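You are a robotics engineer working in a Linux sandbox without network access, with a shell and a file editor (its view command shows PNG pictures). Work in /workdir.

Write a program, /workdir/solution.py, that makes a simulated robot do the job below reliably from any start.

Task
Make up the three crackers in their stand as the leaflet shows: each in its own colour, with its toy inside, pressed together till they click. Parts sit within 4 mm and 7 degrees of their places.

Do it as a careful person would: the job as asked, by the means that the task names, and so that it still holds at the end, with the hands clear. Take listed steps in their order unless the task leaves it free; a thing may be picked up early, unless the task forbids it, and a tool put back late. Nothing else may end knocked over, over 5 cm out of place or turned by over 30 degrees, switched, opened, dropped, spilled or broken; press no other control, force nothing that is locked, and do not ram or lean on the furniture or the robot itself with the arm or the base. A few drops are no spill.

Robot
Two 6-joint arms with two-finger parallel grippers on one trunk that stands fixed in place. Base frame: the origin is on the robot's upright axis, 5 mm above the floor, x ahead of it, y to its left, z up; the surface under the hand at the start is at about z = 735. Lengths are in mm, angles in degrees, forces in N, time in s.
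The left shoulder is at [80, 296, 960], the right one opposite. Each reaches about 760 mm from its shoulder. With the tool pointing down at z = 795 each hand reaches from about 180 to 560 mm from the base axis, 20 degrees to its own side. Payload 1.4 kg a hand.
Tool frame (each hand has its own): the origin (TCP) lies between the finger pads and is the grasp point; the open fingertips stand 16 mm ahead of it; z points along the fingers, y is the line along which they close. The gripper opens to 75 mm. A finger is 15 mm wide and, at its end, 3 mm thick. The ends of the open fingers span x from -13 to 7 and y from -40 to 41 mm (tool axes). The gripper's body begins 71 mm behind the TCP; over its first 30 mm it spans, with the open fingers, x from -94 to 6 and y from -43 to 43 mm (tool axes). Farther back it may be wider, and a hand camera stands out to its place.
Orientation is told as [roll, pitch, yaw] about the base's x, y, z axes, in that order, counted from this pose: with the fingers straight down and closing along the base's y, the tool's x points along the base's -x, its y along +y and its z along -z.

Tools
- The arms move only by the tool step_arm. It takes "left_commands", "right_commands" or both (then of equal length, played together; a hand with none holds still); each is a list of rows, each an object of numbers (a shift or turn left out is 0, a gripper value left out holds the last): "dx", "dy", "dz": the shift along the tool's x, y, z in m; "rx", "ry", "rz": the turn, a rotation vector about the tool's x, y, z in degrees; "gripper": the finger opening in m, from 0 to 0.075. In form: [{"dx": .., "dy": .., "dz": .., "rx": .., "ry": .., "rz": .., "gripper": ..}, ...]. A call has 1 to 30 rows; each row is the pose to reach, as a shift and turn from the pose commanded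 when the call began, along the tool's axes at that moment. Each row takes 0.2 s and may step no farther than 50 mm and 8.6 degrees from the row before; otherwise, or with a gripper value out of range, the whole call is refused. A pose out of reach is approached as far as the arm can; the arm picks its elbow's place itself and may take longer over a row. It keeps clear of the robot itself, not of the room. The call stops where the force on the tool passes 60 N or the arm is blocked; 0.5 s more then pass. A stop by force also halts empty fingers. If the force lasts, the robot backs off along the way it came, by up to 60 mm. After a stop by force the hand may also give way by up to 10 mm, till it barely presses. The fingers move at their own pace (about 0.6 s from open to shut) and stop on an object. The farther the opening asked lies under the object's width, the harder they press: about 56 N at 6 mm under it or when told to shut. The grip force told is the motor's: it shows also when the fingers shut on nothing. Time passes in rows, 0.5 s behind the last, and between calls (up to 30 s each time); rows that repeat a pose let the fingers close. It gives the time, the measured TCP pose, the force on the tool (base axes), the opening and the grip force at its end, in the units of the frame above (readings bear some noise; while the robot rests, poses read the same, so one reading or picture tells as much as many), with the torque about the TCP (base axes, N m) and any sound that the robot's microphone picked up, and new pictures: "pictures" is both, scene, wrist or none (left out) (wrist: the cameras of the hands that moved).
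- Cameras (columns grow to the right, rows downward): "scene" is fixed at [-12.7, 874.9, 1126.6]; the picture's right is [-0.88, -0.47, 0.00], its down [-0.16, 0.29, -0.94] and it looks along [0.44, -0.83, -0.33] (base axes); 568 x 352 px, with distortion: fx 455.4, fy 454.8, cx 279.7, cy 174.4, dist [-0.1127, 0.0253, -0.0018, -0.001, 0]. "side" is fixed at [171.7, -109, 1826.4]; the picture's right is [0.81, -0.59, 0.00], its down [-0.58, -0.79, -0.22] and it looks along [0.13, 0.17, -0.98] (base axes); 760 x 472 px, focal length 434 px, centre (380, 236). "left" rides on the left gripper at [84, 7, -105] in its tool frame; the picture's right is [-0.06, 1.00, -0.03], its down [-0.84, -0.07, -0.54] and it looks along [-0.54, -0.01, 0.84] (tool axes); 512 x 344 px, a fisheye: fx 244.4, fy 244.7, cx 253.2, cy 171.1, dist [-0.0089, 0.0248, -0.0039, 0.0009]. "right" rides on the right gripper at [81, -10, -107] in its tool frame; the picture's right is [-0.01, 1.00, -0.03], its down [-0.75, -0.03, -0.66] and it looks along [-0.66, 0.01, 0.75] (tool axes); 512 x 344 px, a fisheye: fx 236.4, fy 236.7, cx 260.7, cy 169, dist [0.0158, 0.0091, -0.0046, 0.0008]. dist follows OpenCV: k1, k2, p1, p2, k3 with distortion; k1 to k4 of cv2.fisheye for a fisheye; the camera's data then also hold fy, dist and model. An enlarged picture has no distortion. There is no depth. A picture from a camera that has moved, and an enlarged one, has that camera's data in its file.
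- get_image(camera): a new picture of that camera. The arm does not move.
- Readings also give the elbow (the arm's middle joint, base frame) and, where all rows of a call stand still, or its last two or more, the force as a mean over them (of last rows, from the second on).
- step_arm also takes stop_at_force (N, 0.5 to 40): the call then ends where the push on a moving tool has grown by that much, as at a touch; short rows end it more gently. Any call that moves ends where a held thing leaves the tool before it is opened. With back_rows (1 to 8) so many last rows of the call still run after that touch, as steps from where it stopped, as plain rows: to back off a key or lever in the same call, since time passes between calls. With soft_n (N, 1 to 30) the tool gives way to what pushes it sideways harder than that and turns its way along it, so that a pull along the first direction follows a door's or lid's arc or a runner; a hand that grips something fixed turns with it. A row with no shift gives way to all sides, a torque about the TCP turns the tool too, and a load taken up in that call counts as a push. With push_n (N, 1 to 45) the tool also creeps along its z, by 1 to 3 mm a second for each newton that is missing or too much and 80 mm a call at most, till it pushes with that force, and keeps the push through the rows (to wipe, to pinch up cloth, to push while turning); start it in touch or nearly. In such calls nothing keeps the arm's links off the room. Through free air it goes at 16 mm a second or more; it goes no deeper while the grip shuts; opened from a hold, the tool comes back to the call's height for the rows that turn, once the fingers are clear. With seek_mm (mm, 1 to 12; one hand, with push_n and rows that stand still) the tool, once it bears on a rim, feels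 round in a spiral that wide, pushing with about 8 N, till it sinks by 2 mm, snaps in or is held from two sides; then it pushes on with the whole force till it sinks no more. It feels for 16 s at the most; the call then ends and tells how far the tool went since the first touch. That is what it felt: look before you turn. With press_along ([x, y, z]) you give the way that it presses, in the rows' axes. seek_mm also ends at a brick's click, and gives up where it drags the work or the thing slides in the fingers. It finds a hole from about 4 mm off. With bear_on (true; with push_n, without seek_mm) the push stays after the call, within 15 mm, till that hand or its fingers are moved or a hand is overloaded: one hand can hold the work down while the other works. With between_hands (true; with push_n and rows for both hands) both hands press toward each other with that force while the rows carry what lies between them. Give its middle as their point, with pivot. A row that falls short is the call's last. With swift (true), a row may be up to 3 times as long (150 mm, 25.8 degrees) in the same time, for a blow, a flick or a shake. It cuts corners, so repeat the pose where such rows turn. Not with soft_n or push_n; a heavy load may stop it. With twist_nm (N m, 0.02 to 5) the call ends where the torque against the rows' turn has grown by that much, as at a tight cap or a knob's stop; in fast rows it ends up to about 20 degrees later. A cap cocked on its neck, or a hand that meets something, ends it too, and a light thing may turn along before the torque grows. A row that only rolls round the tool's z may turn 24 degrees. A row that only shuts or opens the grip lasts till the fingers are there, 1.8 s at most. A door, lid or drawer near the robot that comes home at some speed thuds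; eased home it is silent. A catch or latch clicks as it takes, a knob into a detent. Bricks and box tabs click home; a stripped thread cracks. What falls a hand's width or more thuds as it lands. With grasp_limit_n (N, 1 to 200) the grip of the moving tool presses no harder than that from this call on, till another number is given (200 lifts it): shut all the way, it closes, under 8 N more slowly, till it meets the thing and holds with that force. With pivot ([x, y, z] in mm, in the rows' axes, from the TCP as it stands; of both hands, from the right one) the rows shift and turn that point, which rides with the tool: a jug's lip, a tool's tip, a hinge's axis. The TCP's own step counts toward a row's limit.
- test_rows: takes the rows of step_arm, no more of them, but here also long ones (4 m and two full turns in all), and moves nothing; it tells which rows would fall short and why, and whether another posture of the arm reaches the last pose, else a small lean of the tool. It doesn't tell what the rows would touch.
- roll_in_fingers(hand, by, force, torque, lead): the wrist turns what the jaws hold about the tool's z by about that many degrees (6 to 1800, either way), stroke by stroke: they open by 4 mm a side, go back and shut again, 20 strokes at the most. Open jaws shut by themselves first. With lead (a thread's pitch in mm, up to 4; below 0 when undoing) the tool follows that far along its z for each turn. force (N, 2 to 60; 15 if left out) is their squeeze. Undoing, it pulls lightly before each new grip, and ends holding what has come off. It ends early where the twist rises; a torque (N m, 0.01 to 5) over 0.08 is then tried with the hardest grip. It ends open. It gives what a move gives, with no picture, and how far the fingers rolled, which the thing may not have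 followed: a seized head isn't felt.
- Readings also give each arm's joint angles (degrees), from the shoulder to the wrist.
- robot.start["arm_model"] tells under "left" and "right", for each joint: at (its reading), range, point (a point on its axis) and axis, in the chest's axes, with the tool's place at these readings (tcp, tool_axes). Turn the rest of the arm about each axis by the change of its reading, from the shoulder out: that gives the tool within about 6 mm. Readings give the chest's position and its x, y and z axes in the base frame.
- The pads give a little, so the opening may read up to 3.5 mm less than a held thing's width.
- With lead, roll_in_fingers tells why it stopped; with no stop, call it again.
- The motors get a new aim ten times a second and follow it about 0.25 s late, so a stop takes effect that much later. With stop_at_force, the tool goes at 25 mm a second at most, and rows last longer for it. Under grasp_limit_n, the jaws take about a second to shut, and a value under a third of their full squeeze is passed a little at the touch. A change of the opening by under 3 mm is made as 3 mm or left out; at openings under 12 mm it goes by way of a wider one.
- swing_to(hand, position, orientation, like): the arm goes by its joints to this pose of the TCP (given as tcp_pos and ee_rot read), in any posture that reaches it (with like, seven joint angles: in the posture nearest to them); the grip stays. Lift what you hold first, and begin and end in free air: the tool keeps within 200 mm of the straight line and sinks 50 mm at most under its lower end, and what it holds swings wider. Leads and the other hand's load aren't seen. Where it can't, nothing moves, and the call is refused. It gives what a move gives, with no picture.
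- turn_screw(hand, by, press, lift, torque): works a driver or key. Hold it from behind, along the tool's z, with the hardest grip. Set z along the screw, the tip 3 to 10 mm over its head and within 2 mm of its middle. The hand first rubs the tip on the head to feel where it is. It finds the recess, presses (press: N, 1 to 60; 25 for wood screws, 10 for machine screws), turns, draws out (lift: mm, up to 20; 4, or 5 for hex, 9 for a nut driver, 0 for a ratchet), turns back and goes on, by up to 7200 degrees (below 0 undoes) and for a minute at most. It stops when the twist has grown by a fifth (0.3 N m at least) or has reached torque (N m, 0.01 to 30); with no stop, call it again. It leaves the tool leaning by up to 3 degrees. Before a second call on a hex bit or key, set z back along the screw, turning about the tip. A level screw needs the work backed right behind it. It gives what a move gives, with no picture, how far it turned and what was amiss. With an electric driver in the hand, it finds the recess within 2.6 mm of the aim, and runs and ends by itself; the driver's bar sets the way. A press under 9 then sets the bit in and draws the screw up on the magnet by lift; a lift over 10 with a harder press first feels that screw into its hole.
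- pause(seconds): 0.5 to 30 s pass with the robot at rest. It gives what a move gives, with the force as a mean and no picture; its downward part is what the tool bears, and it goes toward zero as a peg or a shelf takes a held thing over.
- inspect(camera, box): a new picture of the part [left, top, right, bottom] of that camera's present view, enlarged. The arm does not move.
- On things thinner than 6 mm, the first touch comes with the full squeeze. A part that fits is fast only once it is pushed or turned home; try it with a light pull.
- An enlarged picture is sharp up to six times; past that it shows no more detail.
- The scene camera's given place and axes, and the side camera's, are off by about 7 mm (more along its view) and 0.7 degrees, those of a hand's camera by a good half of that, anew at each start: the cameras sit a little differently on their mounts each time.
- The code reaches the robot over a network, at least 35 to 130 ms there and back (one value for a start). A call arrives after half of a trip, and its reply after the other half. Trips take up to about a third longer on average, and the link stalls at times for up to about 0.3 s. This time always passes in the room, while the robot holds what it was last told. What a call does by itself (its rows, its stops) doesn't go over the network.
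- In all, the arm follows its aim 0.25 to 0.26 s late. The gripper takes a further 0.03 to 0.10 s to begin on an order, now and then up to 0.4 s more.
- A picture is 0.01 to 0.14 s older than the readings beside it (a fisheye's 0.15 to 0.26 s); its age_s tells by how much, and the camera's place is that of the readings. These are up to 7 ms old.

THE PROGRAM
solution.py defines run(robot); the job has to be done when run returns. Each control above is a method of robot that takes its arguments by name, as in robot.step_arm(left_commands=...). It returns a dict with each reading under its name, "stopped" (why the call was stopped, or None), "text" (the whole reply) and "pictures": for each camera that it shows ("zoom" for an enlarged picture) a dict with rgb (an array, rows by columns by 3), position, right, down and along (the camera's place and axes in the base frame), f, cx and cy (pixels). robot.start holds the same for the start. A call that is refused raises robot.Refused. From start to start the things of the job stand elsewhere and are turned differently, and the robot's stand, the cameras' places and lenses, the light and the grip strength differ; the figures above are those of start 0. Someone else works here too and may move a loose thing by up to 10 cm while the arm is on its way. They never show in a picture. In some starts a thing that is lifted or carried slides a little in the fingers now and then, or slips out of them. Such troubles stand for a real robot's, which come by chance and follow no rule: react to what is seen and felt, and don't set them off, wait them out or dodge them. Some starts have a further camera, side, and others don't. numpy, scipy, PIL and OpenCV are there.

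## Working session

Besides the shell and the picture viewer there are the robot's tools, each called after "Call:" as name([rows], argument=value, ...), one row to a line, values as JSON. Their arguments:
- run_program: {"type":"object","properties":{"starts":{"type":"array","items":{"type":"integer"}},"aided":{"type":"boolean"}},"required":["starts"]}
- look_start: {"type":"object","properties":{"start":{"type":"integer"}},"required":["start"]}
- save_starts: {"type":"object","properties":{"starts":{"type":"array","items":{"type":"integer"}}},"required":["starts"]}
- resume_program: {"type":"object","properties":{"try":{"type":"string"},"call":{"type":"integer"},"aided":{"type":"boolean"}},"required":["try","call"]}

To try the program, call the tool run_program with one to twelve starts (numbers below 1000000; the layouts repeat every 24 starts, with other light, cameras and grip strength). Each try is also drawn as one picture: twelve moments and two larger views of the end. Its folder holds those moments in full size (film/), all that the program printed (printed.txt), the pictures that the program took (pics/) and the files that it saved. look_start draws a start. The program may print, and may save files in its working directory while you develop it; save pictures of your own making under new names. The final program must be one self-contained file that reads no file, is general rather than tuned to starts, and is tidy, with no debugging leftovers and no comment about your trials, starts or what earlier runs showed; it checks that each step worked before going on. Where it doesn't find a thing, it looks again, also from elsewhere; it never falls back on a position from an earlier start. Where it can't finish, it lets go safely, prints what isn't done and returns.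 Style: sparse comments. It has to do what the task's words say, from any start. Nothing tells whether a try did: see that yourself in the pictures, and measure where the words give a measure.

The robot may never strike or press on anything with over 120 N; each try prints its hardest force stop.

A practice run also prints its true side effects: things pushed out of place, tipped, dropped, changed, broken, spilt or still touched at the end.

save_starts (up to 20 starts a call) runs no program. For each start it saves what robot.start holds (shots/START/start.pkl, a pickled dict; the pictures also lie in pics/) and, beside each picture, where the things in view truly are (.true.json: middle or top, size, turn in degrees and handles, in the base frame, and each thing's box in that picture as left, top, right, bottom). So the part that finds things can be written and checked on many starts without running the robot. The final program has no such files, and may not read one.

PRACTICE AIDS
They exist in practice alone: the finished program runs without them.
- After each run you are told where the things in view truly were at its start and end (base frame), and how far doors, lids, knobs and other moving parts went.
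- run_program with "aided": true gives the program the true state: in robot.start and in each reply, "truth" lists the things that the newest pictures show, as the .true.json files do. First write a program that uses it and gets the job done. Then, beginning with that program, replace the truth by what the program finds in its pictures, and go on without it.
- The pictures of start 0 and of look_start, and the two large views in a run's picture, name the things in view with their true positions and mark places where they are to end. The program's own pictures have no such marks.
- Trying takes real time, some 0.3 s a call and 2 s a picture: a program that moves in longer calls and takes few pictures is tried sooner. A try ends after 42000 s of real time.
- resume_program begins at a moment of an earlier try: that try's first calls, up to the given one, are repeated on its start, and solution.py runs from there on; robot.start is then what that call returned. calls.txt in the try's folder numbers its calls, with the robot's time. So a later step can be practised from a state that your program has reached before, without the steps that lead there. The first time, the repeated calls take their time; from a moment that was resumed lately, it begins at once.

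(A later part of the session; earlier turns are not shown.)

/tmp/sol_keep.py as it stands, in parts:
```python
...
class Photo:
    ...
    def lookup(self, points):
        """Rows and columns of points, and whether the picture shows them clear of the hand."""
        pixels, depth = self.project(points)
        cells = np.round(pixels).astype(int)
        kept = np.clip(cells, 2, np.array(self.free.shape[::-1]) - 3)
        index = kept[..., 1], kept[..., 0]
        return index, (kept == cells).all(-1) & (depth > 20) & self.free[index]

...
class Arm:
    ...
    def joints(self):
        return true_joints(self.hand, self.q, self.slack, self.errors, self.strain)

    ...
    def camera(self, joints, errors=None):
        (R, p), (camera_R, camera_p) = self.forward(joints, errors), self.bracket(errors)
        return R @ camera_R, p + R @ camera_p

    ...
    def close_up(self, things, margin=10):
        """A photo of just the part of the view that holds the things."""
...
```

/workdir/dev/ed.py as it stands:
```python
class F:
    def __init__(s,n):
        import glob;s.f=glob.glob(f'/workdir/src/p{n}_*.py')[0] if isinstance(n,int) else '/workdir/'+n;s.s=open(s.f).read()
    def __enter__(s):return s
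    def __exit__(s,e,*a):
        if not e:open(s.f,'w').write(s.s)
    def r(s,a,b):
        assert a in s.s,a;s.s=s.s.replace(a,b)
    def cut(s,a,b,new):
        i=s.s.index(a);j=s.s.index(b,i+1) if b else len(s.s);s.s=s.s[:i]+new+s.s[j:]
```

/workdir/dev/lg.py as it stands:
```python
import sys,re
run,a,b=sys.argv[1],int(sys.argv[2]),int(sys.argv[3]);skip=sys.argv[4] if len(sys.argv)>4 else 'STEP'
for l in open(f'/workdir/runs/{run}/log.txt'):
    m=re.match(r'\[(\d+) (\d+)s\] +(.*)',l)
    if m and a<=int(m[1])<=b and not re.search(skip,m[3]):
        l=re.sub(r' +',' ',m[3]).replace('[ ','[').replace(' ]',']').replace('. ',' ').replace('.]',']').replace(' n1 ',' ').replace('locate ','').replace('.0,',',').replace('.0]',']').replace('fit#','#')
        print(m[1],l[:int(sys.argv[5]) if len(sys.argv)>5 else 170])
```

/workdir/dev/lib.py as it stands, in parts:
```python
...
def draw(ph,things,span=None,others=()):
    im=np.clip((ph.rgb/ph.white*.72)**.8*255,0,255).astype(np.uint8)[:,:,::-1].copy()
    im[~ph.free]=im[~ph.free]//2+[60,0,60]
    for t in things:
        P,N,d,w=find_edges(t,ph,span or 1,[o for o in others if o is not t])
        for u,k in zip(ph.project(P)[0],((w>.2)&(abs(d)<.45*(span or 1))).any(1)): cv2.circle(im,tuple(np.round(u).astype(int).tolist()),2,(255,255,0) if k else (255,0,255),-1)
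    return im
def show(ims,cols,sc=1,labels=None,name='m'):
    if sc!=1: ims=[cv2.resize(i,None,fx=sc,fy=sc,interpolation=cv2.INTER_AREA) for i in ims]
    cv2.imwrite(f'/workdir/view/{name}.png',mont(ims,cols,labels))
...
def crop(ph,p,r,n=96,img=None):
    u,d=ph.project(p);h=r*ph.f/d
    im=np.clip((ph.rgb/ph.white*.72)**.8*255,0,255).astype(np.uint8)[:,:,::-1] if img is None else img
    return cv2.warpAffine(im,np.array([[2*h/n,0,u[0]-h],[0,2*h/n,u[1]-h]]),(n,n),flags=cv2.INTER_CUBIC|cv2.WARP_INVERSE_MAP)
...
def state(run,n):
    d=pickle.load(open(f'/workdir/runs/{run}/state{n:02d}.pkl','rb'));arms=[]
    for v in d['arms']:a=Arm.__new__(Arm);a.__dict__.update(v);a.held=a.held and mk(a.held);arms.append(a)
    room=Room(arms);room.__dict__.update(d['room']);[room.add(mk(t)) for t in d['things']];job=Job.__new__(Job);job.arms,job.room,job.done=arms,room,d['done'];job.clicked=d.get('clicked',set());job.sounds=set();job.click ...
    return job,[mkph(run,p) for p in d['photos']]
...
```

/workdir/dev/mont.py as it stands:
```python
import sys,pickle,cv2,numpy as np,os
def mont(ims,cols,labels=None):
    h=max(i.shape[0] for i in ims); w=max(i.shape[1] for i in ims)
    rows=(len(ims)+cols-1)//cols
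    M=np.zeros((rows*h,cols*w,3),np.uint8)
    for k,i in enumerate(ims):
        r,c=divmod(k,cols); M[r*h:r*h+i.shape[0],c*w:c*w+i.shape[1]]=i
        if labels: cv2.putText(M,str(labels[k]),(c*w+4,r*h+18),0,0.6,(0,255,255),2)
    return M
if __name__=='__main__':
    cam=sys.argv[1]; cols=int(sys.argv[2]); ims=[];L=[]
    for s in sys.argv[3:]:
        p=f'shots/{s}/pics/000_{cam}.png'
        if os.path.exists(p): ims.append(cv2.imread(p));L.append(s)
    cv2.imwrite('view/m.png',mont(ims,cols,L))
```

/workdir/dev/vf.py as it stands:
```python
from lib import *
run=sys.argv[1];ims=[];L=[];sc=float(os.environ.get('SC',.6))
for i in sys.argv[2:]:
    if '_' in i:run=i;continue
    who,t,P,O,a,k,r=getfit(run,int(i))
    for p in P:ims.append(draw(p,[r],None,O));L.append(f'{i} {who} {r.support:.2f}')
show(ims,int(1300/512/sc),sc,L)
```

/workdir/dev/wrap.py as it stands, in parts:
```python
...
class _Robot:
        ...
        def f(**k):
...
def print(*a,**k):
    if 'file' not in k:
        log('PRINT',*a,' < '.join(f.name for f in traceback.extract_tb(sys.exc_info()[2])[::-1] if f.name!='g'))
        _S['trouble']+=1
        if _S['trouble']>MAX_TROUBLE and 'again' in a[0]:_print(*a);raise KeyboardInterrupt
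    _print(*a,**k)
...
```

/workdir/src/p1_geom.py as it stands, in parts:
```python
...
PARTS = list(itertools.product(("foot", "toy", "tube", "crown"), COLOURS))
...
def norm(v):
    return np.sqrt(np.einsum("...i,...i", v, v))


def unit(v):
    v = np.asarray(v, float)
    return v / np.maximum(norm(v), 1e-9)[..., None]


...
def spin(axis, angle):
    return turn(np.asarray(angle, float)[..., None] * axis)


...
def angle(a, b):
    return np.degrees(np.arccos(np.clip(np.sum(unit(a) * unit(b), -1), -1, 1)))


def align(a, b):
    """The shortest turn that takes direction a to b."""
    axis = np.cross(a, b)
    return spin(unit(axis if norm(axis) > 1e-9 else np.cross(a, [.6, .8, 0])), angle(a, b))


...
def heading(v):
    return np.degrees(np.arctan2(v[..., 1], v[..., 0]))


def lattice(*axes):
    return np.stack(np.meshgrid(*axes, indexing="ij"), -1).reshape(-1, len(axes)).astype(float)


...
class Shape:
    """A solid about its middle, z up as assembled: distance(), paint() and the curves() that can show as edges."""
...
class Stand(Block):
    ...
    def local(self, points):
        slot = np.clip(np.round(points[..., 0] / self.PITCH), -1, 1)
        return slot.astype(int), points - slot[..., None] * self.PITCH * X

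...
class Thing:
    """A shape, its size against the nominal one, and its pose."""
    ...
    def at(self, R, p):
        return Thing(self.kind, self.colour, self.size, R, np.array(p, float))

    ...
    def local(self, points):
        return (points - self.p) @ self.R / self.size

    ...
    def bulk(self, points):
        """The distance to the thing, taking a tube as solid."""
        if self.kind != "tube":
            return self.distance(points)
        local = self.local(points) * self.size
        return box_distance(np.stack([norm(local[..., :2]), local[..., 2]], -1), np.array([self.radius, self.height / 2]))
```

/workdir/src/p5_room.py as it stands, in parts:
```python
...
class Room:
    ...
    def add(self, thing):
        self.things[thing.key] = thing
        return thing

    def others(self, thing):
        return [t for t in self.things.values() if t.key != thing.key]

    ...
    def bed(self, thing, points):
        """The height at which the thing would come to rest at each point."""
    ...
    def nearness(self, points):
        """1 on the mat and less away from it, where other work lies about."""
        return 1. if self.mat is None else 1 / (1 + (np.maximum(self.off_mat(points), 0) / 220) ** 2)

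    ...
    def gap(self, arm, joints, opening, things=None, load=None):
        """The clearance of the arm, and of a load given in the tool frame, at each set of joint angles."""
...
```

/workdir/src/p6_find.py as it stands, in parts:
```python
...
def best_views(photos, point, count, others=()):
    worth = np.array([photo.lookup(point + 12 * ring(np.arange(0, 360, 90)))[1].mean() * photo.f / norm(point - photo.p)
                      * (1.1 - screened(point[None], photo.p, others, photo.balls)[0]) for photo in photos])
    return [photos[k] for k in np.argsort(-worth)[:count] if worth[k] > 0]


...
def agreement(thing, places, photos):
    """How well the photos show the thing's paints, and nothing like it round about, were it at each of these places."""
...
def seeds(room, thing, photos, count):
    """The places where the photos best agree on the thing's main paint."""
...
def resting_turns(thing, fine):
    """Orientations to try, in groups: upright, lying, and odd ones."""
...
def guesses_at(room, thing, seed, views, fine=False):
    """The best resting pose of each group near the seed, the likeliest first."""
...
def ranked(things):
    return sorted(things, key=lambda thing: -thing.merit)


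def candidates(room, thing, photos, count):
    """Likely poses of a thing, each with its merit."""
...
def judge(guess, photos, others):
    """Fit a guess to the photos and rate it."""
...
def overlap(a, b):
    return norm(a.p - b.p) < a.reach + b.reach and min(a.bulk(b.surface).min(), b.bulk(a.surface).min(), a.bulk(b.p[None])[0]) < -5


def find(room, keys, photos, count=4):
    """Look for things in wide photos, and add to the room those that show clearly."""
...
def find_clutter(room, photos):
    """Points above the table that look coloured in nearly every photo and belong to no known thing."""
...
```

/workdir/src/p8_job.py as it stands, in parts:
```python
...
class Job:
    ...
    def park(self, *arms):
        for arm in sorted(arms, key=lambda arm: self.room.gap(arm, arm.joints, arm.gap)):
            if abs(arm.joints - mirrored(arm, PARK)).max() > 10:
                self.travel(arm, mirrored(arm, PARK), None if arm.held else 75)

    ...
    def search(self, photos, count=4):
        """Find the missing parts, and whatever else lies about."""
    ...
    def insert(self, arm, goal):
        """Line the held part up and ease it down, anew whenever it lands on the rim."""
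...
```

```bash
cd /workdir/dev && cat > /tmp/a.py <<'E'
import sys;sys.path.insert(0,'/workdir/dev')
from lib import *
job,P=state('020_start53',11);room=job.room;t=Thing('foot','blue',room.size);O=room.others(t)
best=ranked(judge(t.at(spin(Z,y)@spin(X,l),[553,-160,788]),P,O) for y in (70,90,110) for l in (115,130))[0];print(best.p,angle(best.axis,Z),heading(best.axis),best.support,best.merit)
seed=np.array([540,-165,802.]);V=best_views(P,seed,5,O);print(agreement(best,best.p[None],V))
c=best.surface-best.p;print((room.bed(t,best.p+c)-c[:,2]).max(),len(c))
for g in guesses_at(room,t,seed,V,True):print(g.p,angle(g.axis,Z),heading(g.axis),g.merit)
E
python /tmp/a.py; cat ../src/p2_fit.py; SC=.6 python vf.py 020_start62 8
```

```text
[ 555.78 -161.43  787.3 ] 118.81288028423495 2.5900890584348346 0.4975609756097561 0.24862125240754165
[0.67]
789.9774533985391 97
[ 517.96 -157.65  807.78] 70.0 149.99999999999997 0.6907480223118364
[ 540.   -157.65  799.09] 89.99999999999999 130.0 0.6516119906732432
[ 540.   -165.    804.86] 109.99999999999999 149.99999999999997 0.6420350578582508
[ 532.65 -142.96  809.37] 0.0 0.0 0.2681834512074504


# ---------------------------------------------------------------- pictures

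# hue and its spread, least and most saturation
PAINTS = np.array([(357, 12, .35, 1), (140, 25, .28, 1), (218, 14, .35, 1), (41, 11, .42, 1), (35, 12, .2, .7),
                   (30, 16, .22, .9), (40, 12, .5, 1), (21, 8, .5, 1), (32, 16, .18, .9)])


def step_up(x):
    return .5 + .5 * np.tanh(x)


def likeness(rgb):
    """How well white-balanced colours match each paint, 0 to 1."""
    flat = np.ascontiguousarray(rgb, np.float32).reshape(-1, 1, 3)
    hue, saturation, value = cv2.cvtColor(flat, cv2.COLOR_RGB2HSV).transpose(2, 0, 1)
    saturation = saturation * value / (value + .04)
    centre, spread, least, most = PAINTS.T.astype(np.float32)
    glare = np.clip((value - .9) * 3, 0, 1)
    off = (((hue - centre + 180) % 360 - 180) / (spread + 12 * glare * (saturation < .3))) ** 2
    match = step_up((saturation * (1 + glare * (least < .25)) - least) * 14) * step_up((most - saturation) * 14 + 2) / (1 + .3 * off * off)
    ivory = step_up((.38 - saturation) * 14) * step_up((value - .13) * 20)
    return np.hstack([match, ivory, step_up((.8 - value) * 6), ivory * 0]).reshape(rgb.shape[:-1] + (-1,))


class Photo:
    """An undistorted picture and the pose that it was taken from."""
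    balls = ()

    def __init__(self, picture):
        self.rgb, self.f = picture["rgb"], picture["f"]
        self.centre = np.array([picture["cx"], picture["cy"]]) - .5
        self.R, self.p = camera_pose(picture)
        self.white = np.full(3, 180, np.float32)
        self.free = np.ones(self.rgb.shape[:2], bool)

    def paints(self):
        """The likeness of each pixel to each paint, 0 to 255. Only small round spots count as dark."""
        scale = min(1, 300 / self.f)
        smooth = cv2.GaussianBlur(cv2.resize(self.rgb / self.white, None, None, scale, scale, cv2.INTER_AREA), (0, 0), .7)
        match, shade = likeness(smooth), np.log(smooth.mean(2) + .1)
        radii = np.round(np.hypot(*np.mgrid[-5:6, -5:6]))
        rings = np.max([cv2.erode(shade, np.uint8(radii == radius)) for radius in (2, 3, 4, 5)], 0)
        spots = np.clip((rings - shade - .025) * 20, 0, 1) * (rings > cv2.blur(shade, (31, 31)) - .2)
        spots = np.maximum(spots, .7 * cv2.dilate(spots, np.uint8(radii <= 1)))
        match[..., DARK] = spots * likeness(cv2.blur(smooth, (5, 5)))[..., IVORY]
        match[..., IVORY] *= (1 - match[..., DARK] ** 2) * step_up((shade - cv2.blur(shade, (9, 9))) * 20 + .6)
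        return cv2.resize(np.uint8(match * 255), self.free.shape[::-1])

    def project(self, points):
        v = (points - self.p) @ self.R
        return v[..., :2] / np.maximum(v[..., 2:], 1) * self.f + self.centre, v[..., 2]

    def rays(self, pixels):
        """Directions in the camera's axes."""
        v = (pixels - self.centre) / self.f
        return unit(np.concatenate([v, np.ones(v.shape[:-1] + (1,))], -1))

    def lookup(self, points):
        """Rows and columns of points, and whether the picture shows them clear of the hand."""
        pixels, depth = self.project(points)
        cells = np.round(pixels).astype(int)
        kept = np.clip(cells, 2, np.array(self.free.shape[::-1]) - 3)
        index = kept[..., 1], kept[..., 0]
        return index, (kept == cells).all(-1) & (depth > 20) & self.free[index]

    def colours(self, pixels):
        return cv2.remap(self.rgb.astype(np.float32), pixels.astype(np.float32), None, cv2.INTER_LINEAR,
                         borderMode=cv2.BORDER_REPLICATE) / self.white


def camera_pose(picture):
    u, _, vt = np.linalg.svd(np.c_[picture["right"], picture["down"], picture["along"]])
    return u @ vt, np.array(picture["position"], float)


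def screened(points, eye, things, balls=()):
    """Which points are hidden from the eye by any of the things or balls."""
    rays, lengths = unit(points - eye), norm(points - eye)
    hidden = np.zeros(len(points), bool)
    if len(balls):
        centres = balls[:, :3] - eye
        along = np.clip(rays @ centres.T, 0, lengths[:, None] - 2)
        hidden = (norm(rays[:, None] * along[..., None] - centres) < balls[:, 3] + 1.5).any(1)
    for thing in things:
        along = rays @ (thing.p - eye)
        near = np.flatnonzero((norm(eye + rays * along[:, None] - thing.p) < thing.reach + 1) & ~hidden)
        if len(near):
            depths = np.minimum(along[near, None] + np.arange(-thing.reach, thing.reach, 2), lengths[near, None] - 2)
            hidden[near] = thing.distance(eye + rays[near, None] * depths[..., None]).min(1) < .3
    return hidden


def find_edges(thing, photo, span, others):
    """Search across the expected outline. Gives its points and directions, and the best three offsets and strengths."""
    points, across, behind, ahead = thing.shape.outline(thing.local(photo.p))
    points, across = thing.world(points), across @ thing.R.T
    shown = photo.lookup(points)[1] & ~screened(points, photo.p, others, photo.balls)
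    points, across, behind, ahead = points[shown], across[shown], behind[shown], ahead[shown]
    if not shown.any():
        return points, across, np.zeros((0, 3)), np.zeros((0, 3))
    pixel = 1 / np.median(norm(photo.project(points + across)[0] - photo.project(points)[0]))
    step = max(.6 * pixel, span / 45)
    offsets = np.arange(-int(span / step) - 6, int(span / step) + 7) * step
    colours = photo.colours(photo.project(points[:, None] + across[:, None] * offsets[:, None])[0])
    slope = norm(ndimage.gaussian_filter1d(np.sqrt(colours + .01), 1.3, axis=1, order=1))
    match, rows = likeness(ndimage.uniform_filter1d(colours, 3, axis=1)), np.arange(len(points))[:, None]
    gloom = np.clip((.3 - ndimage.uniform_filter1d(colours, 3, axis=1).max(2)) * 4, 0, .6)
    a, b = (np.maximum(match[rows[:, 0], :, paint], gloom) for paint in (behind, ahead))
    plain = np.where(np.isin(np.minimum(behind, ahead), BOLD), .8, .4 * (np.minimum(behind, ahead) != IVORY))[:, None]
    a, b = np.where(behind[:, None] == AIR, 1 - plain * b, a), np.where(ahead[:, None] == AIR, 1 - plain * a, b)
    low, mid, high = slope[:, 3:-5], slope[:, 4:-4], slope[:, 5:-3]
    strength = (a[:, :-8] + .08) * (b[:, 8:] + .08) * mid ** 2 / (mid ** 2 + .016 ** 2) * (mid >= low) * (mid > high)
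    best = np.argsort(-strength)[:, :3]
    low, mid, high = low[rows, best], mid[rows, best], high[rows, best]
    found = offsets[best + 4] + step * np.clip(.5 * (high - low) / (2 * mid - low - high + 1e-9), -.5, .5)
    return points, across, found, np.minimum(strength[rows, best] * 1.5, 1)


def fit(thing, photos, others=(), spans=(8, 4, 1.5), loose=(20,) * 6, axes=np.eye(3), sizing=1e-3, noise=.15):
    """Refine a pose on its edges. loose is the spread allowed along and about the axes, sizing that in per cent of size.
    The result's support is the share of its visible outline that the photos bear out."""
    thing, moved, rng = thing.at(thing.R, thing.p), np.zeros(7), np.random.default_rng(0)
    basis = block_diag(axes, axes, 1)
    prior = basis @ np.diag(np.r_[loose, sizing] ** -2.) @ basis.T
    for span in spans:
        points, across, found, strength = map(np.concatenate, zip(*(find_edges(thing, p, span, others) for p in photos)))
        if len(points) < 20:
            thing.support = 0.
            break
        arm = points - thing.p
        J = np.c_[across, np.radians(np.cross(arm, across)), (arm * across).sum(1) / 100]

        def solve(weight, offsets):
            return np.linalg.solve((J.T * weight[:, None]) @ J + prior, ((weight * offsets) @ J - prior @ moved)[..., None])[..., 0]

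        def match(changes, scale):
            fits = strength / (1 + ((found - (changes @ J.T)[..., None]) / scale) ** 2) ** 1.5
            return fits.max(2), found[np.arange(len(J)), fits.argmax(2)]

        drawn = strength * rng.random((60,) + strength.shape) ** 2
        chosen = rng.random(drawn.shape[:2]) < 12 * strength[:, 0] / (strength[:, 0].sum() + 1e-9)
        chosen[0] = False
        changes = solve(chosen / (span / 4) ** 2, found[np.arange(len(J)), drawn.argmax(2)])
        changes[0] = 0
        for scale in np.geomspace(max(span / 4, noise), max(span / 14, noise * 1.5), 6):
            weight, offsets = match(changes, scale)
            changes = solve(weight / (3 * scale) ** 2, offsets)
        weight, offsets = match(changes, scale)
        best = (weight.sum(1) - 2 * ((moved + changes) @ prior * (moved + changes)).sum(1)).argmax()
        change = changes[best]
        moved += change
        thing.p, thing.R, thing.size = thing.p + change[:3], turn(change[3:6]) @ thing.R, thing.size * (1 + change[6] / 100)
        thing.support = np.mean(((abs(found - (J @ change)[:, None]) < 3 * noise) & (strength > .2)).any(1))
    return thing


def find_white(photos):
    """One camera's colour for white, from the pale parts of the table."""
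    spots = lattice(np.arange(280, 700, 12), np.arange(-600, 600, 12), [745])
    colours = np.vstack([photo.rgb[index][shown] for photo in photos for index, shown in [photo.lookup(spots)]]) + 1.
    tints = colours / np.median(colours / colours.mean(1)[:, None], 0)
    pale = colours[tints.min(1) > .8 * tints.max(1)]
    sound = pale[pale.max(1) <= max(248, np.median(pale.max(1)))]
    white = sound[sound.mean(1) >= np.percentile(sound.mean(1), 65)].mean(0)
    return np.float32(white / white.mean() * np.percentile(pale.mean(1), 85))
```

View /workdir/view/m.png

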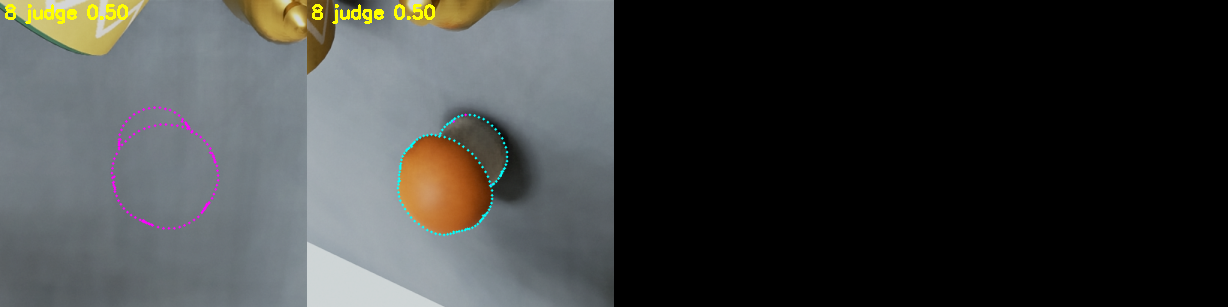

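```bash
cd /workdir/dev && cat > /tmp/e.py <<'E'
import sys;sys.path.insert(0,'/workdir/dev')
from ed import F
with F(6) as f:
    f.cut("def resting_turns","def read_die",'''def resting_turns(thing, fine):
    """Orientations to try, in groups: upright, lying, and odd ones."""
    if thing.kind == "stand":
        return [spin(Z, np.arange(0, 360, 8))]
    if str(thing) == "die":
        return [np.vstack([spin(Z, np.arange(0, 180, 18)) @ align(up, Z) for up in (Z, X, Y, -Y, -Z)])]
    usual = [spin(X, [0]), spin(Z, np.arange(0, 360, 20)) @ spin(X, thing.lying)]
    if fine:
        odd = [spin(Z, yaw + np.arange(0, 60, 15)) @ spin(X, lean + np.array([-12, 12, -12, 12]))
               for yaw, lean in lattice(range(0, 360, 60), (45, 90, 135))]
        return usual + odd + [spin(X, [180])]
    return usual + [np.vstack([spin(Z, np.arange(0, 360, 45)) @ spin(X, lean) for lean in (45, 130)] + [spin(X, [180])])]


''')
    f.r("guess.merit > max(.6 * site[0].merit","guess.merit > max(.6 * site[0].merit")
E
python /tmp/e.py; cat > /tmp/a.py <<'E'
import sys;sys.path.insert(0,'/workdir/dev')
from lib import *
for n in 5,9,11,13:
    job,P=state('020_start53',n);room=job.room;t=Thing('foot','blue',room.size);t0=time.time()
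    for c in candidates(room,t,P,7)[:3]:print(n,len(P),c.p,int(angle(c.axis,Z)),'%.2f %.2f'%(c.support,c.merit),int(time.time()-t0))
E
python /tmp/a.py
```

```text
5 18 [496.66 248.58 778.86] 90 0.88 0.68 26
5 18 [496.68 248.62 778.74] 90 0.86 0.67 26
5 18 [496.62 248.57 779.16] 90 0.80 0.61 26
9 18 [496.99 248.57 779.  ] 89 0.86 0.65 24
9 18 [496.76 248.46 779.7 ] 89 0.78 0.61 24
9 18 [497.78 247.88 773.94] 101 0.80 0.61 24
11 30 [496.21 248.59 779.88] 90 0.57 0.34 25
11 30 [ 495.35 -430.01  776.87] 88 0.61 0.32 25
11 30 [496.41 248.6  779.8 ] 89 0.55 0.31 25
13 30 [ 495.18 -430.24  778.25] 89 0.52 0.28 20
13 30 [ 495.13 -430.27  778.08] 89 0.50 0.26 20
13 30 [491.34 191.66 780.18] 90 0.35 0.25 20
```

```bash
cd /workdir/dev && cat > /tmp/e.py <<'E'
import sys;sys.path.insert(0,'/workdir/dev')
from ed import F
with F(6) as f:
    f.r("""    sites.sort(key=lambda site: -site[0].merit)
""","""    sites = [[guess for guess in site if all(other.bulk(guess.p[None])[0] > 0 for other in others)] for site in sites]
    sites = sorted(filter(None, sites), key=lambda site: -site[0].merit)
""")
E
python /tmp/e.py; sed -i 's/for c in candidates(room,t,P,7)\[:3\]/for c in [c for c in candidates(room,t,P,7) if not any(overlap(c,o) for o in room.others(c))][:3]/' /tmp/a.py; python /tmp/a.py
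```

```text
5 18 [ 517.   -170.87  803.68] 82 0.36 0.23 15
5 18 [ 516.41 -171.16  803.99] 83 0.36 0.21 15
5 18 [ 516.1  -151.02  801.04] 84 0.33 0.20 15
9 18 [ 520.92 -147.93  799.94] 83 0.36 0.24 13
9 18 [ 516.6  -170.94  803.63] 82 0.38 0.23 13
9 18 [ 517.42 -173.09  803.18] 85 0.36 0.22 13
11 30 [ 553.95 -161.32  788.34] 119 0.47 0.22 14
11 30 [ 553.65 -161.44  788.54] 119 0.44 0.21 14
11 30 [ 515.68 -162.65  809.79] 61 0.32 0.15 14
13 30 [491.34 191.66 780.18] 90 0.35 0.25 18
13 30 [492.46 191.37 779.43] 88 0.34 0.24 18
13 30 [491.63 191.48 780.2 ] 91 0.33 0.23 18
```

```bash
cd /workdir/dev && cat > /tmp/a.py <<'E'
import sys;sys.path.insert(0,'/workdir/dev')
from lib import *
job,P=state('020_start53',9);room=job.room;t=Thing('foot','blue',room.size);O=room.others(t)
best=ranked(judge(t.at(spin(Z,y)@spin(X,l),[553,-160,788]),P,O) for y in (70,90,110) for l in (115,130))[0];print(best.p,angle(best.axis,Z),heading(best.axis),best.support,best.merit)
S=seeds(room,t,P,16);print(S)
V=best_views(P,S[0],5,O)
show([crop(v,best.p,80,240,draw(v,[best],1.5,O)) for v in V],5,1)
E
python /tmp/a.py
```

```text
[ 553.62 -161.21  788.32] 119.48312547010691 3.2913825757751787 0.6580717488789237 0.23417402420315975
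[[ 535.   -165.    802.05]
 [ 475.   -170.    802.05]
 [ 465.    260.    782.47]
 [ 515.    225.    782.47]
 [ 475.   -420.    782.47]
 [ 495.    210.    782.47]
 [ 530.    280.    773.47]]
```

View /workdir/view/m.png

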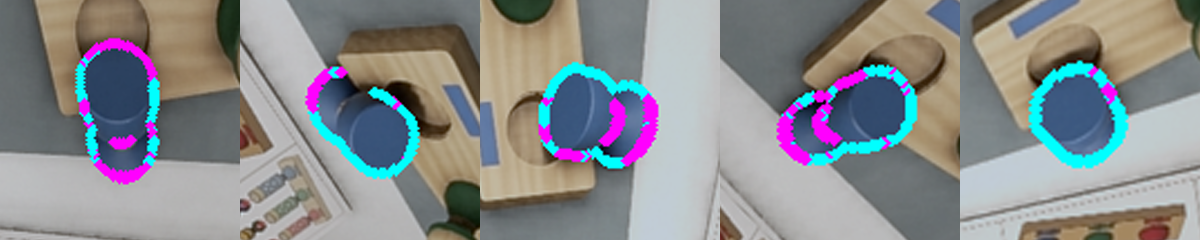

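```bash
cd /workdir/dev && cat > /tmp/e.py <<'E'
import sys;sys.path.insert(0,'/workdir/dev')
from ed import F
with F(6) as f:
    f.r("sorted(pool, key=lambda t: -t.merit * room.nearness(t.p))","sorted(pool, key=lambda t: -t.merit * t.support * room.nearness(t.p))")
E
python /tmp/e.py; python lg.py 020_start69 490 545 'judge|lower' 170 | head -70
```

```text
490 #260 feel green tube s0.91 d[0 0.4 -0.3] a2.5 tilt2.5
490 #261 green tube s0.89 d[0.1 -0.1 0] a0.3 tilt2.6
490 #262 green foot s0.94 d[-0.1 1 -1.6] a0.0 tilt0.4
490 #263 green tube s0.78 d[4.4 -1.4 1.3] a2.4 tilt0.3
490 #264 green foot s0.77 d[1.4 -0.3 -0.1] a0.1 tilt0.4
490 sight [1.6 17.1 0.9] [-0.7 0.8 17.1] TRUE [0 1 16.8] tilt 1 base [319, -97, 793] 0 lean 70 watch [300 30 105]
497 #265 feel green tube s0.88 d[-0.3 -0.1 0.1] a2.5 tilt2.5
497 #266 green tube s0.88 d[-0 0 -0] a0.0 tilt2.6
497 #267 green foot s0.00 d[0 0 0] a0.0 tilt0.4
497 #268 green foot s0.00 d[0 0 0] a0.0 tilt0.4
497 #269 green tube s0.78 d[3.5 -1.3 1.3] a2.7 tilt0.2
497 #270 green foot s0.70 d[1 -0 0.1] a0.1 tilt0.4
497 sight [3 10.1 0.2] [1.8 2.5 10.1] TRUE [1 2 10.8] tilt 1 base [319, -97, 793] 0 lean 70 watch [297 30 107]
508 #271 feel green tube s0.83 d[0.2 -2 0.1] a2.7 tilt2.8
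508 #272 green tube s0.83 d[0 0 -0] a0.1 tilt2.8
508 #273 green foot s0.00 d[0 0 0] a0.0 tilt0.4
508 #274 green foot s0.00 d[0 0 0] a0.0 tilt0.4
508 #275 green tube s0.79 d[3.5 -1.2 0.7] a2.7 tilt0.4
508 #276 green foot s0.75 d[1 -0.2 -0.1] a0.1 tilt0.4
508 sight [0.7 11.2 0.3] [-0.5 -0.3 11.2] TRUE [-1 -1 10.8] tilt 1 base [319, -97, 793] 0 lean 70 watch [298 30 106]
509 ease 1.0 [3 5 0.5] F [-1.3 0.6 3.1]
512 #277 feel green tube s0.91 d[0.1 -2 0.4] a5.6 tilt5.1
512 #278 green tube s0.91 d[-0 -0.2 0.1] a0.0 tilt5.1
512 #279 green foot s0.00 d[0 0 0] a0.0 tilt0.4
512 #280 green foot s0.00 d[0 0 0] a0.0 tilt0.4
512 #281 green tube s0.75 d[3.8 -1.3 1.4] a3.1 tilt2.0
512 #282 green foot s0.74 d[1.7 -0.7 -0] a0.1 tilt0.4
512 sight [1.2 6 2.1] [1 -1.7 5.9] TRUE [0 -2 5.8] tilt 2 base [320, -98, 793] 0 lean 70 watch [298 30 106]
516 #283 feel green tube s0.90 d[0.1 -2.2 -0.3] a2.0 tilt2.2
516 #284 green tube s0.91 d[0 -0 0] a0.0 tilt2.1
516 #285 green foot s0.00 d[0 0 0] a0.0 tilt0.4
516 #286 green foot s0.00 d[0 0 0] a0.0 tilt0.4
516 #287 green tube s0.77 d[4 -1.4 0.5] a2.0 tilt0.3
516 #288 green foot s0.78 d[0.3 -0 0] a0.1 tilt0.4
516 sight [1.4 16 0.3] [-0.4 -1.6 16] TRUE [-2 -1 15.8] tilt 0 base [320, -98, 793] 0 lean 72 watch [298 30 106]
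525 #289 feel green tube s0.93 d[-0 -1.4 -0] a1.7 tilt1.6
525 #290 green tube s0.93 d[-0 0 -0] a0.0 tilt1.6
525 #291 green foot s0.00 d[0 0 0] a0.0 tilt0.4
525 #292 green foot s0.00 d[0 0 0] a0.0 tilt0.4
525 #293 green tube s0.79 d[3.2 -1.3 1.2] a1.8 tilt0.4
525 #294 green foot s0.73 d[0.4 0.1 -0] a0.1 tilt0.4
525 sight [0.2 12.2 0.4] [-0 0.1 12.2] TRUE [-1 0 11.8] tilt 0 base [320, -98, 793] 0 lean 73 watch [298 30 106]
526 ease 1.0 [0.8 0.9 0.2] F [-0.1 0 1.2]
529 #295 feel green tube s0.00 d[0 0 0] a0.0 tilt0.2
529 #296 feel green tube s0.00 d[0 0 0] a0.0 tilt20.1
529 #297 feel green tube s0.00 d[0 0 0] a0.0 tilt19.9
529 #298 feel green tube s0.00 d[0 0 0] a0.0 tilt45.1
529 #299 feel green tube s0.00 d[0 0 0] a0.0 tilt44.9
529 #300 feel green tube s0.00 d[0 0 0] a0.0 tilt0.2
529 #301 feel green tube s0.00 d[0 0 0] a0.0 tilt20.1
529 #302 feel green tube s0.00 d[0 0 0] a0.0 tilt19.9
529 #303 feel green tube s0.00 d[0 0 0] a0.0 tilt45.1
529 #304 feel green tube s0.00 d[0 0 0] a0.0 tilt44.9
529 PRINT Looking again: the green tube does not show in the fingers feel < measure < sight < insert < place < step < work
```

```bash
cd /workdir/dev && grep "GRASP\|PRINT" ../runs/020_start69/log.txt | sed -n '7,22p' | cut -c1-130; SC=.5 python vf.py 020_start69 260 289 295 293 409 443 460 478
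```

```text
[382 554s] == GRASP red tube left cost 5.2 final True lean 30 open 61
[463 674s] == GRASP green tube left cost 7.0 final True lean 20 open 61
[529 749s] PRINT Looking again: the green tube does not show in the fingers. feel < measure < sight < insert < place < step < work
[635 911s] == GRASP blue tube left cost 9.1 final True lean 9 open 61
[744 1046s] == GRASP red crown right cost 8.4 final True lean 22 open 50
[822 1173s] == GRASP green crown right cost 14.7 final False lean 2 open 61
[845 1224s] == GRASP green crown right cost 6.1 final True lean 40 open 61
[899 1303s] PRINT Looking again: the green crown does not show over its place. measure < sight < insert < place < step < work
[975 1435s] == GRASP blue crown right cost 16.3 final False lean 11 open 61
[993 1478s] == GRASP blue crown right cost 5.2 final True lean 40 open 61
[1070 1588s] PRINT Looking again: a crown is nowhere to be seen. step < work
[1130 1690s] PRINT Looking again: a crown is nowhere to be seen. step < work
[1234 1867s] == GRASP green crown right cost 4.4 final True lean 30 open 61
[1326 1986s] PRINT All three crackers are made up. 
```

View /workdir/view/m.png

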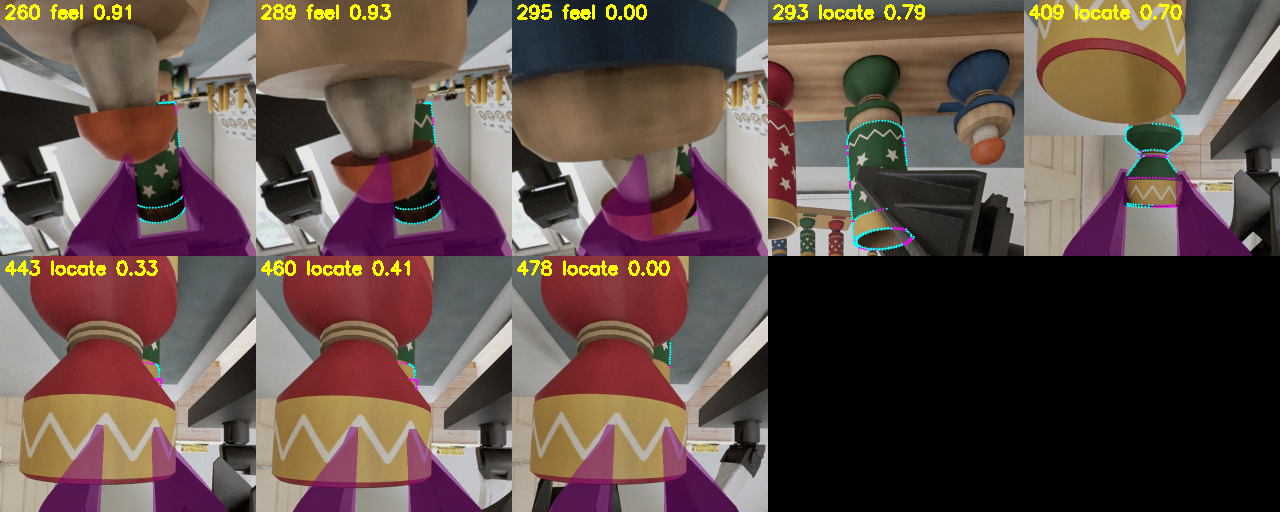

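```bash
cd /workdir/dev && cat > /tmp/e.py <<'E'
import sys;sys.path.insert(0,'/workdir/dev')
from ed import F
with F(7) as f:
    f.r("""        shut = room.gap(""","""        sight = np.linspace(arm.camera(joints[0][k])[1], thing.p - Z * thing.stature, 11)[:8]
        cost[k] += np.interp(np.min([other.bulk(sight).min(0) for other in things[:-1]], 0), [0, 14], [10, 0])
        shut = room.gap(""")
E
python /tmp/e.py; python lg.py 020_start69 899 976 'locate|lower' 330; grep "THINGS" ../runs/020_start69/log.txt | tail -2 | cut -c1-250; grep SEARCH ../runs/020_start69/log.txt
```

```text
899 #466 feel green crown s0.53 d[-0.4 -1.6 0.8] a4.6 tilt11.8
899 #467 feel green crown s0.00 d[0 0 0] a0.0 tilt3.6
899 #468 feel green crown s0.04 d[0.4 2 3.2] a0.5 tilt35.9
899 #469 feel green crown s0.00 d[0 0 0] a0.0 tilt28.6
899 #470 feel green crown s0.15 d[0.4 2 2.4] a0.9 tilt62.3
899 #471 feel green crown s0.12 d[1.1 4.3 -0.7] a3.7 tilt12.7
899 #472 feel green crown s0.00 d[0 0 0] a0.0 tilt3.6
899 #473 feel green crown s0.03 d[-0.2 -1.6 -4.9] a2.0 tilt34.4
899 #474 feel green crown s0.00 d[0 0 0] a0.0 tilt28.6
899 #475 feel green crown s0.00 d[0 0 0.3] a0.2 tilt61.6
899 PRINT Looking again: the green crown does not show over its place measure < sight < insert < place < step < work
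902 #483 feel green crown s0.89 d[0.6 3 6.2] a11.8 tilt0.3
903 SET DOWN None state20
906 #484 feel green crown s0.90 d[-0 -0 0] a0.1 tilt0.4
910 ease -1.5 [1.3 1.6 0.3] F [-1.2 -0.4 1.4]
961 RESYNC right [0.2 2 -3.5 2 0.4 0.7] [-1 35.2 43.6 80.2 10 -21.7] ['travel', 'survey', 'work', 'run', 'run', '<module>']
974 #485 judge green tube n2 s0.91 d[1.3 -1.1 0.1] a0.5 tilt0.5
974 SEARCH state21
975 THINGS stand [319 -96 768] t1 m0.00 | blue crown [402 -504 770] t91 m0.39 size 0.962 floor 758.8 done 10
975 STEP state22
975 == GRASP blue crown right cost 16.3 final False lean 11 open 61
[1130 1690s] THINGS stand [319. -96. 768.] t1 m0.00 size 0.962 floor 758.8 done 11
[1234 1867s] THINGS stand [319. -96. 768.] t1 m0.00 | green crown [320. 203. 791.] t0 m0.15 size 0.962 floor 758.8 done 11
[56 70s] SEARCH state1
[595 855s] SEARCH state11
[974 1426s] SEARCH state21
[1129 1680s] SEARCH state27
[1233 1857s] SEARCH state29
```

```bash
cd /workdir/dev && cat > /tmp/a.py <<'E'
import sys;sys.path.insert(0,'/workdir/dev')
from lib import *
ims=[]
for n in 27,:
    job,P=state('020_start69',n);room=job.room;t=Thing('crown','green',room.size,np.eye(3),np.array([320,203,791.]));O=room.others(t)
    j=judge(t,P,O);V=best_views(P,t.p,5,O);print(j.p,j.support,j.merit,agreement(j,j.p[None],V))
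    pts,paints,sq=t.shape.aspects
    for v in V:
        w=sq[(Shape.BEARINGS@unit(j.local(v.p))).argmax()];ix,sh=v.lookup(j.surface);m=v.paints[ix+(paints,)]/255
        print([(int(k),round(float((w*sh)[paints==k].sum()),1),round(float((m*w*sh)[paints==k].sum()),1)) for k in np.unique(paints)])
    ims+=[crop(v,j.p,60,240) for v in V]
show(ims,5,1)
E
python /tmp/a.py
```

```text
[319.99 203.02 790.95] 0.3085904920767306 0.14527074468263945 [0.47]
[(1, 6.9, 3.8), (3, 10.1, 7.3), (4, 1.4, 0.6)]
[(1, 6.0, 1.6), (3, 10.7, 8.3), (4, 0.4, 0.0)]
[(1, 3.9, 1.0), (3, 10.3, 7.0), (4, 0.0, 0.0)]
[(1, 4.6, 1.5), (3, 10.5, 2.3), (4, 0.4, 0.0)]
[(1, 6.0, 2.4), (3, 10.7, 7.2), (4, 0.4, 0.0)]
```

View /workdir/view/m.png

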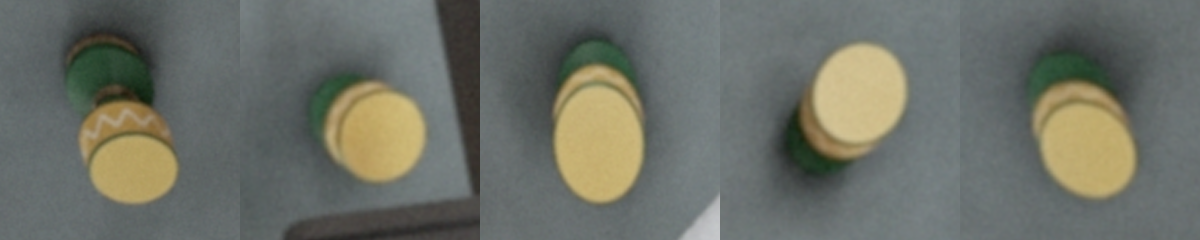

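```bash
cd /workdir/dev && cat > /tmp/e.py <<'E'
import sys;sys.path.insert(0,'/workdir/dev')
from ed import F
with F(8) as f:
    f.cut("    def search(","        room, photos, others = self.room, [], self.room.others(guess)",'''    def search(self, photos, count=4):
        """Find the missing parts, and whatever else lies about."""
        room, missing = self.room, [key for key in PARTS if key not in self.room.things]
        find(room, [key for key in missing if key[0] != "toy"], photos, count)
        for key in sorted(missing, key=lambda key: key[0] == "toy"):
            if key not in room.things or room.things[key].merit < .27:
                self.find_closely(Thing(*key, room.size), photos, count)
        self.park(*self.arms)
        room.clutter = find_clutter(room, photos)

    def find_closely(self, thing, photos, count):
        """Take a close look at the likeliest places of a thing that is too small or unclear to tell from afar."""
        room, visited = self.room, []
        for guess in sorted(candidates(room, thing, photos, count), key=lambda t: -t.merit * room.nearness(t.p)):
            likely = guess.merit > .08 and not any(overlap(guess, other) for other in room.others(thing))
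            if likely and len(visited) < count - 2 and all(norm(guess.p - p) > 25 for p in visited):
                visited.append(guess.p)
                if seen := self.examine(guess, True):
                    room.add(seen)
                    return

    def examine(self, guess, any_pose):
        """The thing's pose from close-ups of two sides, or None if it is not there."""
''')
    f.r("""(guesses_at(room, guess, guess.p, photos) if guess.kind == "toy" and photos else [])""","""(guesses_at(room, guess, guess.p, photos, guess.kind != "toy") if any_pose and photos else [])""")
    f.r(".get(str(guess), .45) +",".get(str(guess), .6 if any_pose else .45) +")
    f.r("self.examine(goal) if key","self.examine(goal, goal.kind == \"toy\") if key")
    f.r("photos.append(arm.close_up([guess], 18))","photos.append(arm.close_up([guess], 1.5 * guess.radius))")
with F(6) as f:
    f.r("thing.merit > .15 and thing.key not in found","thing.merit > .13 and thing.key not in found")
E
python /tmp/e.py; python lg.py 020_start70 385 560 'judge|lower|feel|^[0-9]+ #' 170 | grep -v "^[0-9]* #" | head -70
```

```text
388 sight [5.7 56.9 1] [-2.7 4.2 56.9] TRUE [-2 4 55.7] tilt 1 base [394, 60, 782] 0 lean 59 watch [315 24 93]
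394 sight [0.8 47.1 0.4] [0.9 0.4 47.1] TRUE [1 1 45.7] tilt 0 base [394, 60, 782] 0 lean 60 watch [315 24 94]
399 sight [0.6 15.6 0.1] [-0.3 0.6 15.6] TRUE [0 1 14.7] tilt 0 base [394, 60, 782] 0 lean 60 watch [315 24 93]
409 sight [0.1 11.3 0.1] [0 -0.1 11.3] TRUE [1 0 10.7] tilt 0 base [394, 60, 782] 0 lean 60 watch [315 24 94]
410 ease 1.0 [2.9 6.4 0.8] F [-0.2 0.5 3.8]
413 sight [0.6 7 1] [-0.4 -0 7] TRUE [0 0 6.7] tilt 1 base [397, 58, 782] 1 lean 61 watch [317 24 93]
417 sight [0.2 15.1 0.3] [-0 0.1 15.1] TRUE [0 0 14.7] tilt 0 base [397, 58, 782] 0 lean 60 watch [316 24 93]
424 sight [0.5 11.8 0.2] [0.1 0.3 11.8] TRUE [0 1 10.7] tilt 0 base [397, 58, 782] 0 lean 60 watch [316 24 93]
425 TOY red [2 -1 1.5]
425 ease 1.0 [4.5 7 1] F [-0.9 0.9 2.9]
428 sight [2.6 6.6 1.1] [1.2 -1.3 6.6] TRUE [1 -1 6.7] tilt 1 base [399, 56, 783] 3 lean 61 watch [318 24 94]
429 TOY red [1 0 0]
435 sight [0.7 17.6 0] [0.6 -0.4 17.6] TRUE [1 -1 16.7] tilt 0 base [398, 57, 782] 0 lean 60 watch [317 24 93]
440 sight [0.3 11.1 0.2] [-0.3 0.1 11.1] TRUE [0 0 10.7] tilt 0 base [398, 57, 782] 0 lean 60 watch [317 24 93]
441 ease 1.0 [2.9 6.5 0.7] F [-0.6 0.2 4.2]
444 sight [0.5 6.9 0.9] [-0.4 -0.2 6.9] TRUE [0 0 6.7] tilt 1 base [401, 55, 782] 1 lean 61 watch [320 24 93]
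448 sight [1 16.4 0.3] [0.8 -0.3 16.4] TRUE [1 -1 15.7] tilt 0 base [400, 56, 782] 0 lean 60 watch [319 24 93]
459 sight [0.4 11.8 0.1] [-0.3 -0.1 11.8] TRUE [0 0 10.7] tilt 0 base [400, 56, 782] 0 lean 60 watch [319 24 93]
460 ease 1.0 [3.8 7 0.9] F [-1.4 0.5 3.4]
463 sight [0.9 6.6 0.9] [0.2 -0.1 6.6] TRUE [0 0 5.7] tilt 1 base [403, 54, 783] 1 lean 61 watch [321 24 93]
467 sight [0.8 16.3 0.2] [0.7 -0 16.3] TRUE [1 0 15.7] tilt 0 base [402, 54, 782] 0 lean 61 watch [321 24 93]
473 sight [0.2 12.1 0.2] [0.1 0.2 12.1] TRUE [0 1 11.7] tilt 0 base [402, 54, 782] 0 lean 60 watch [321 24 93]
474 ease 1.0 [3.2 6.9 0.6] F [0.1 1 3.4]
477 sight [0.4 6.8 0.7] [-0.2 -0.1 6.8] TRUE [0 0 5.7] tilt 1 base [405, 53, 783] 1 lean 61 watch [323 24 92]
481 sight [1.2 16 0.1] [1.2 -0.2 16] TRUE [2 0 15.7] tilt 0 base [403, 54, 782] 0 lean 60 watch [322 24 93]
492 sight [1.8 13 0.3] [1.4 -0.8 13] TRUE [2 -1 12.7] tilt 0 base [403, 54, 782] 0 lean 61 watch [321 24 93]
502 sight [0.4 11.5 0.1] [0.4 0.1 11.5] TRUE [-1 0 9.7] tilt 0 base [403, 54, 782] 0 lean 60 watch [320 24 93]
503 ease 1.0 [3.8 7 1.3] F [-0.1 1.1 2.5]
506 sight [0.5 6.9 1.3] [-0.7 -0 6.9] TRUE [-1 0 6.7] tilt 1 base [406, 52, 782] 1 lean 61 watch [323 24 92]
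510 sight [0.5 14.2 0.1] [0.4 -0.3 14.2] TRUE [0 0 13.7] tilt 0 base [405, 53, 782] 0 lean 60 watch [322 24 93]
521 sight [2.2 10.8 0.5] [-1.8 0.4 10.8] TRUE [-2 1 9.7] tilt 0 base [405, 53, 782] 0 lean 60 watch [323 24 92]
526 sight [0.3 12.1 0] [-0 -0.3 12.1] TRUE [0 0 11.7] tilt 0 base [405, 53, 782] 0 lean 60 watch [323 24 93]
527 ease 1.0 [3.3 6.8 0.8] F [-0.7 0 2.8]
530 sight [0.6 7.1 0.9] [-0.3 -0.1 7.1] TRUE [0 0 6.7] tilt 1 base [407, 52, 782] 1 lean 61 watch [325 24 92]
530 PRINT Looking again: the red tube does not go in insert < place < step < work
534 SET DOWN None state9
541 ease -1.5 [1 0.7 0.1] F [0.2 0.1 1.1]
```

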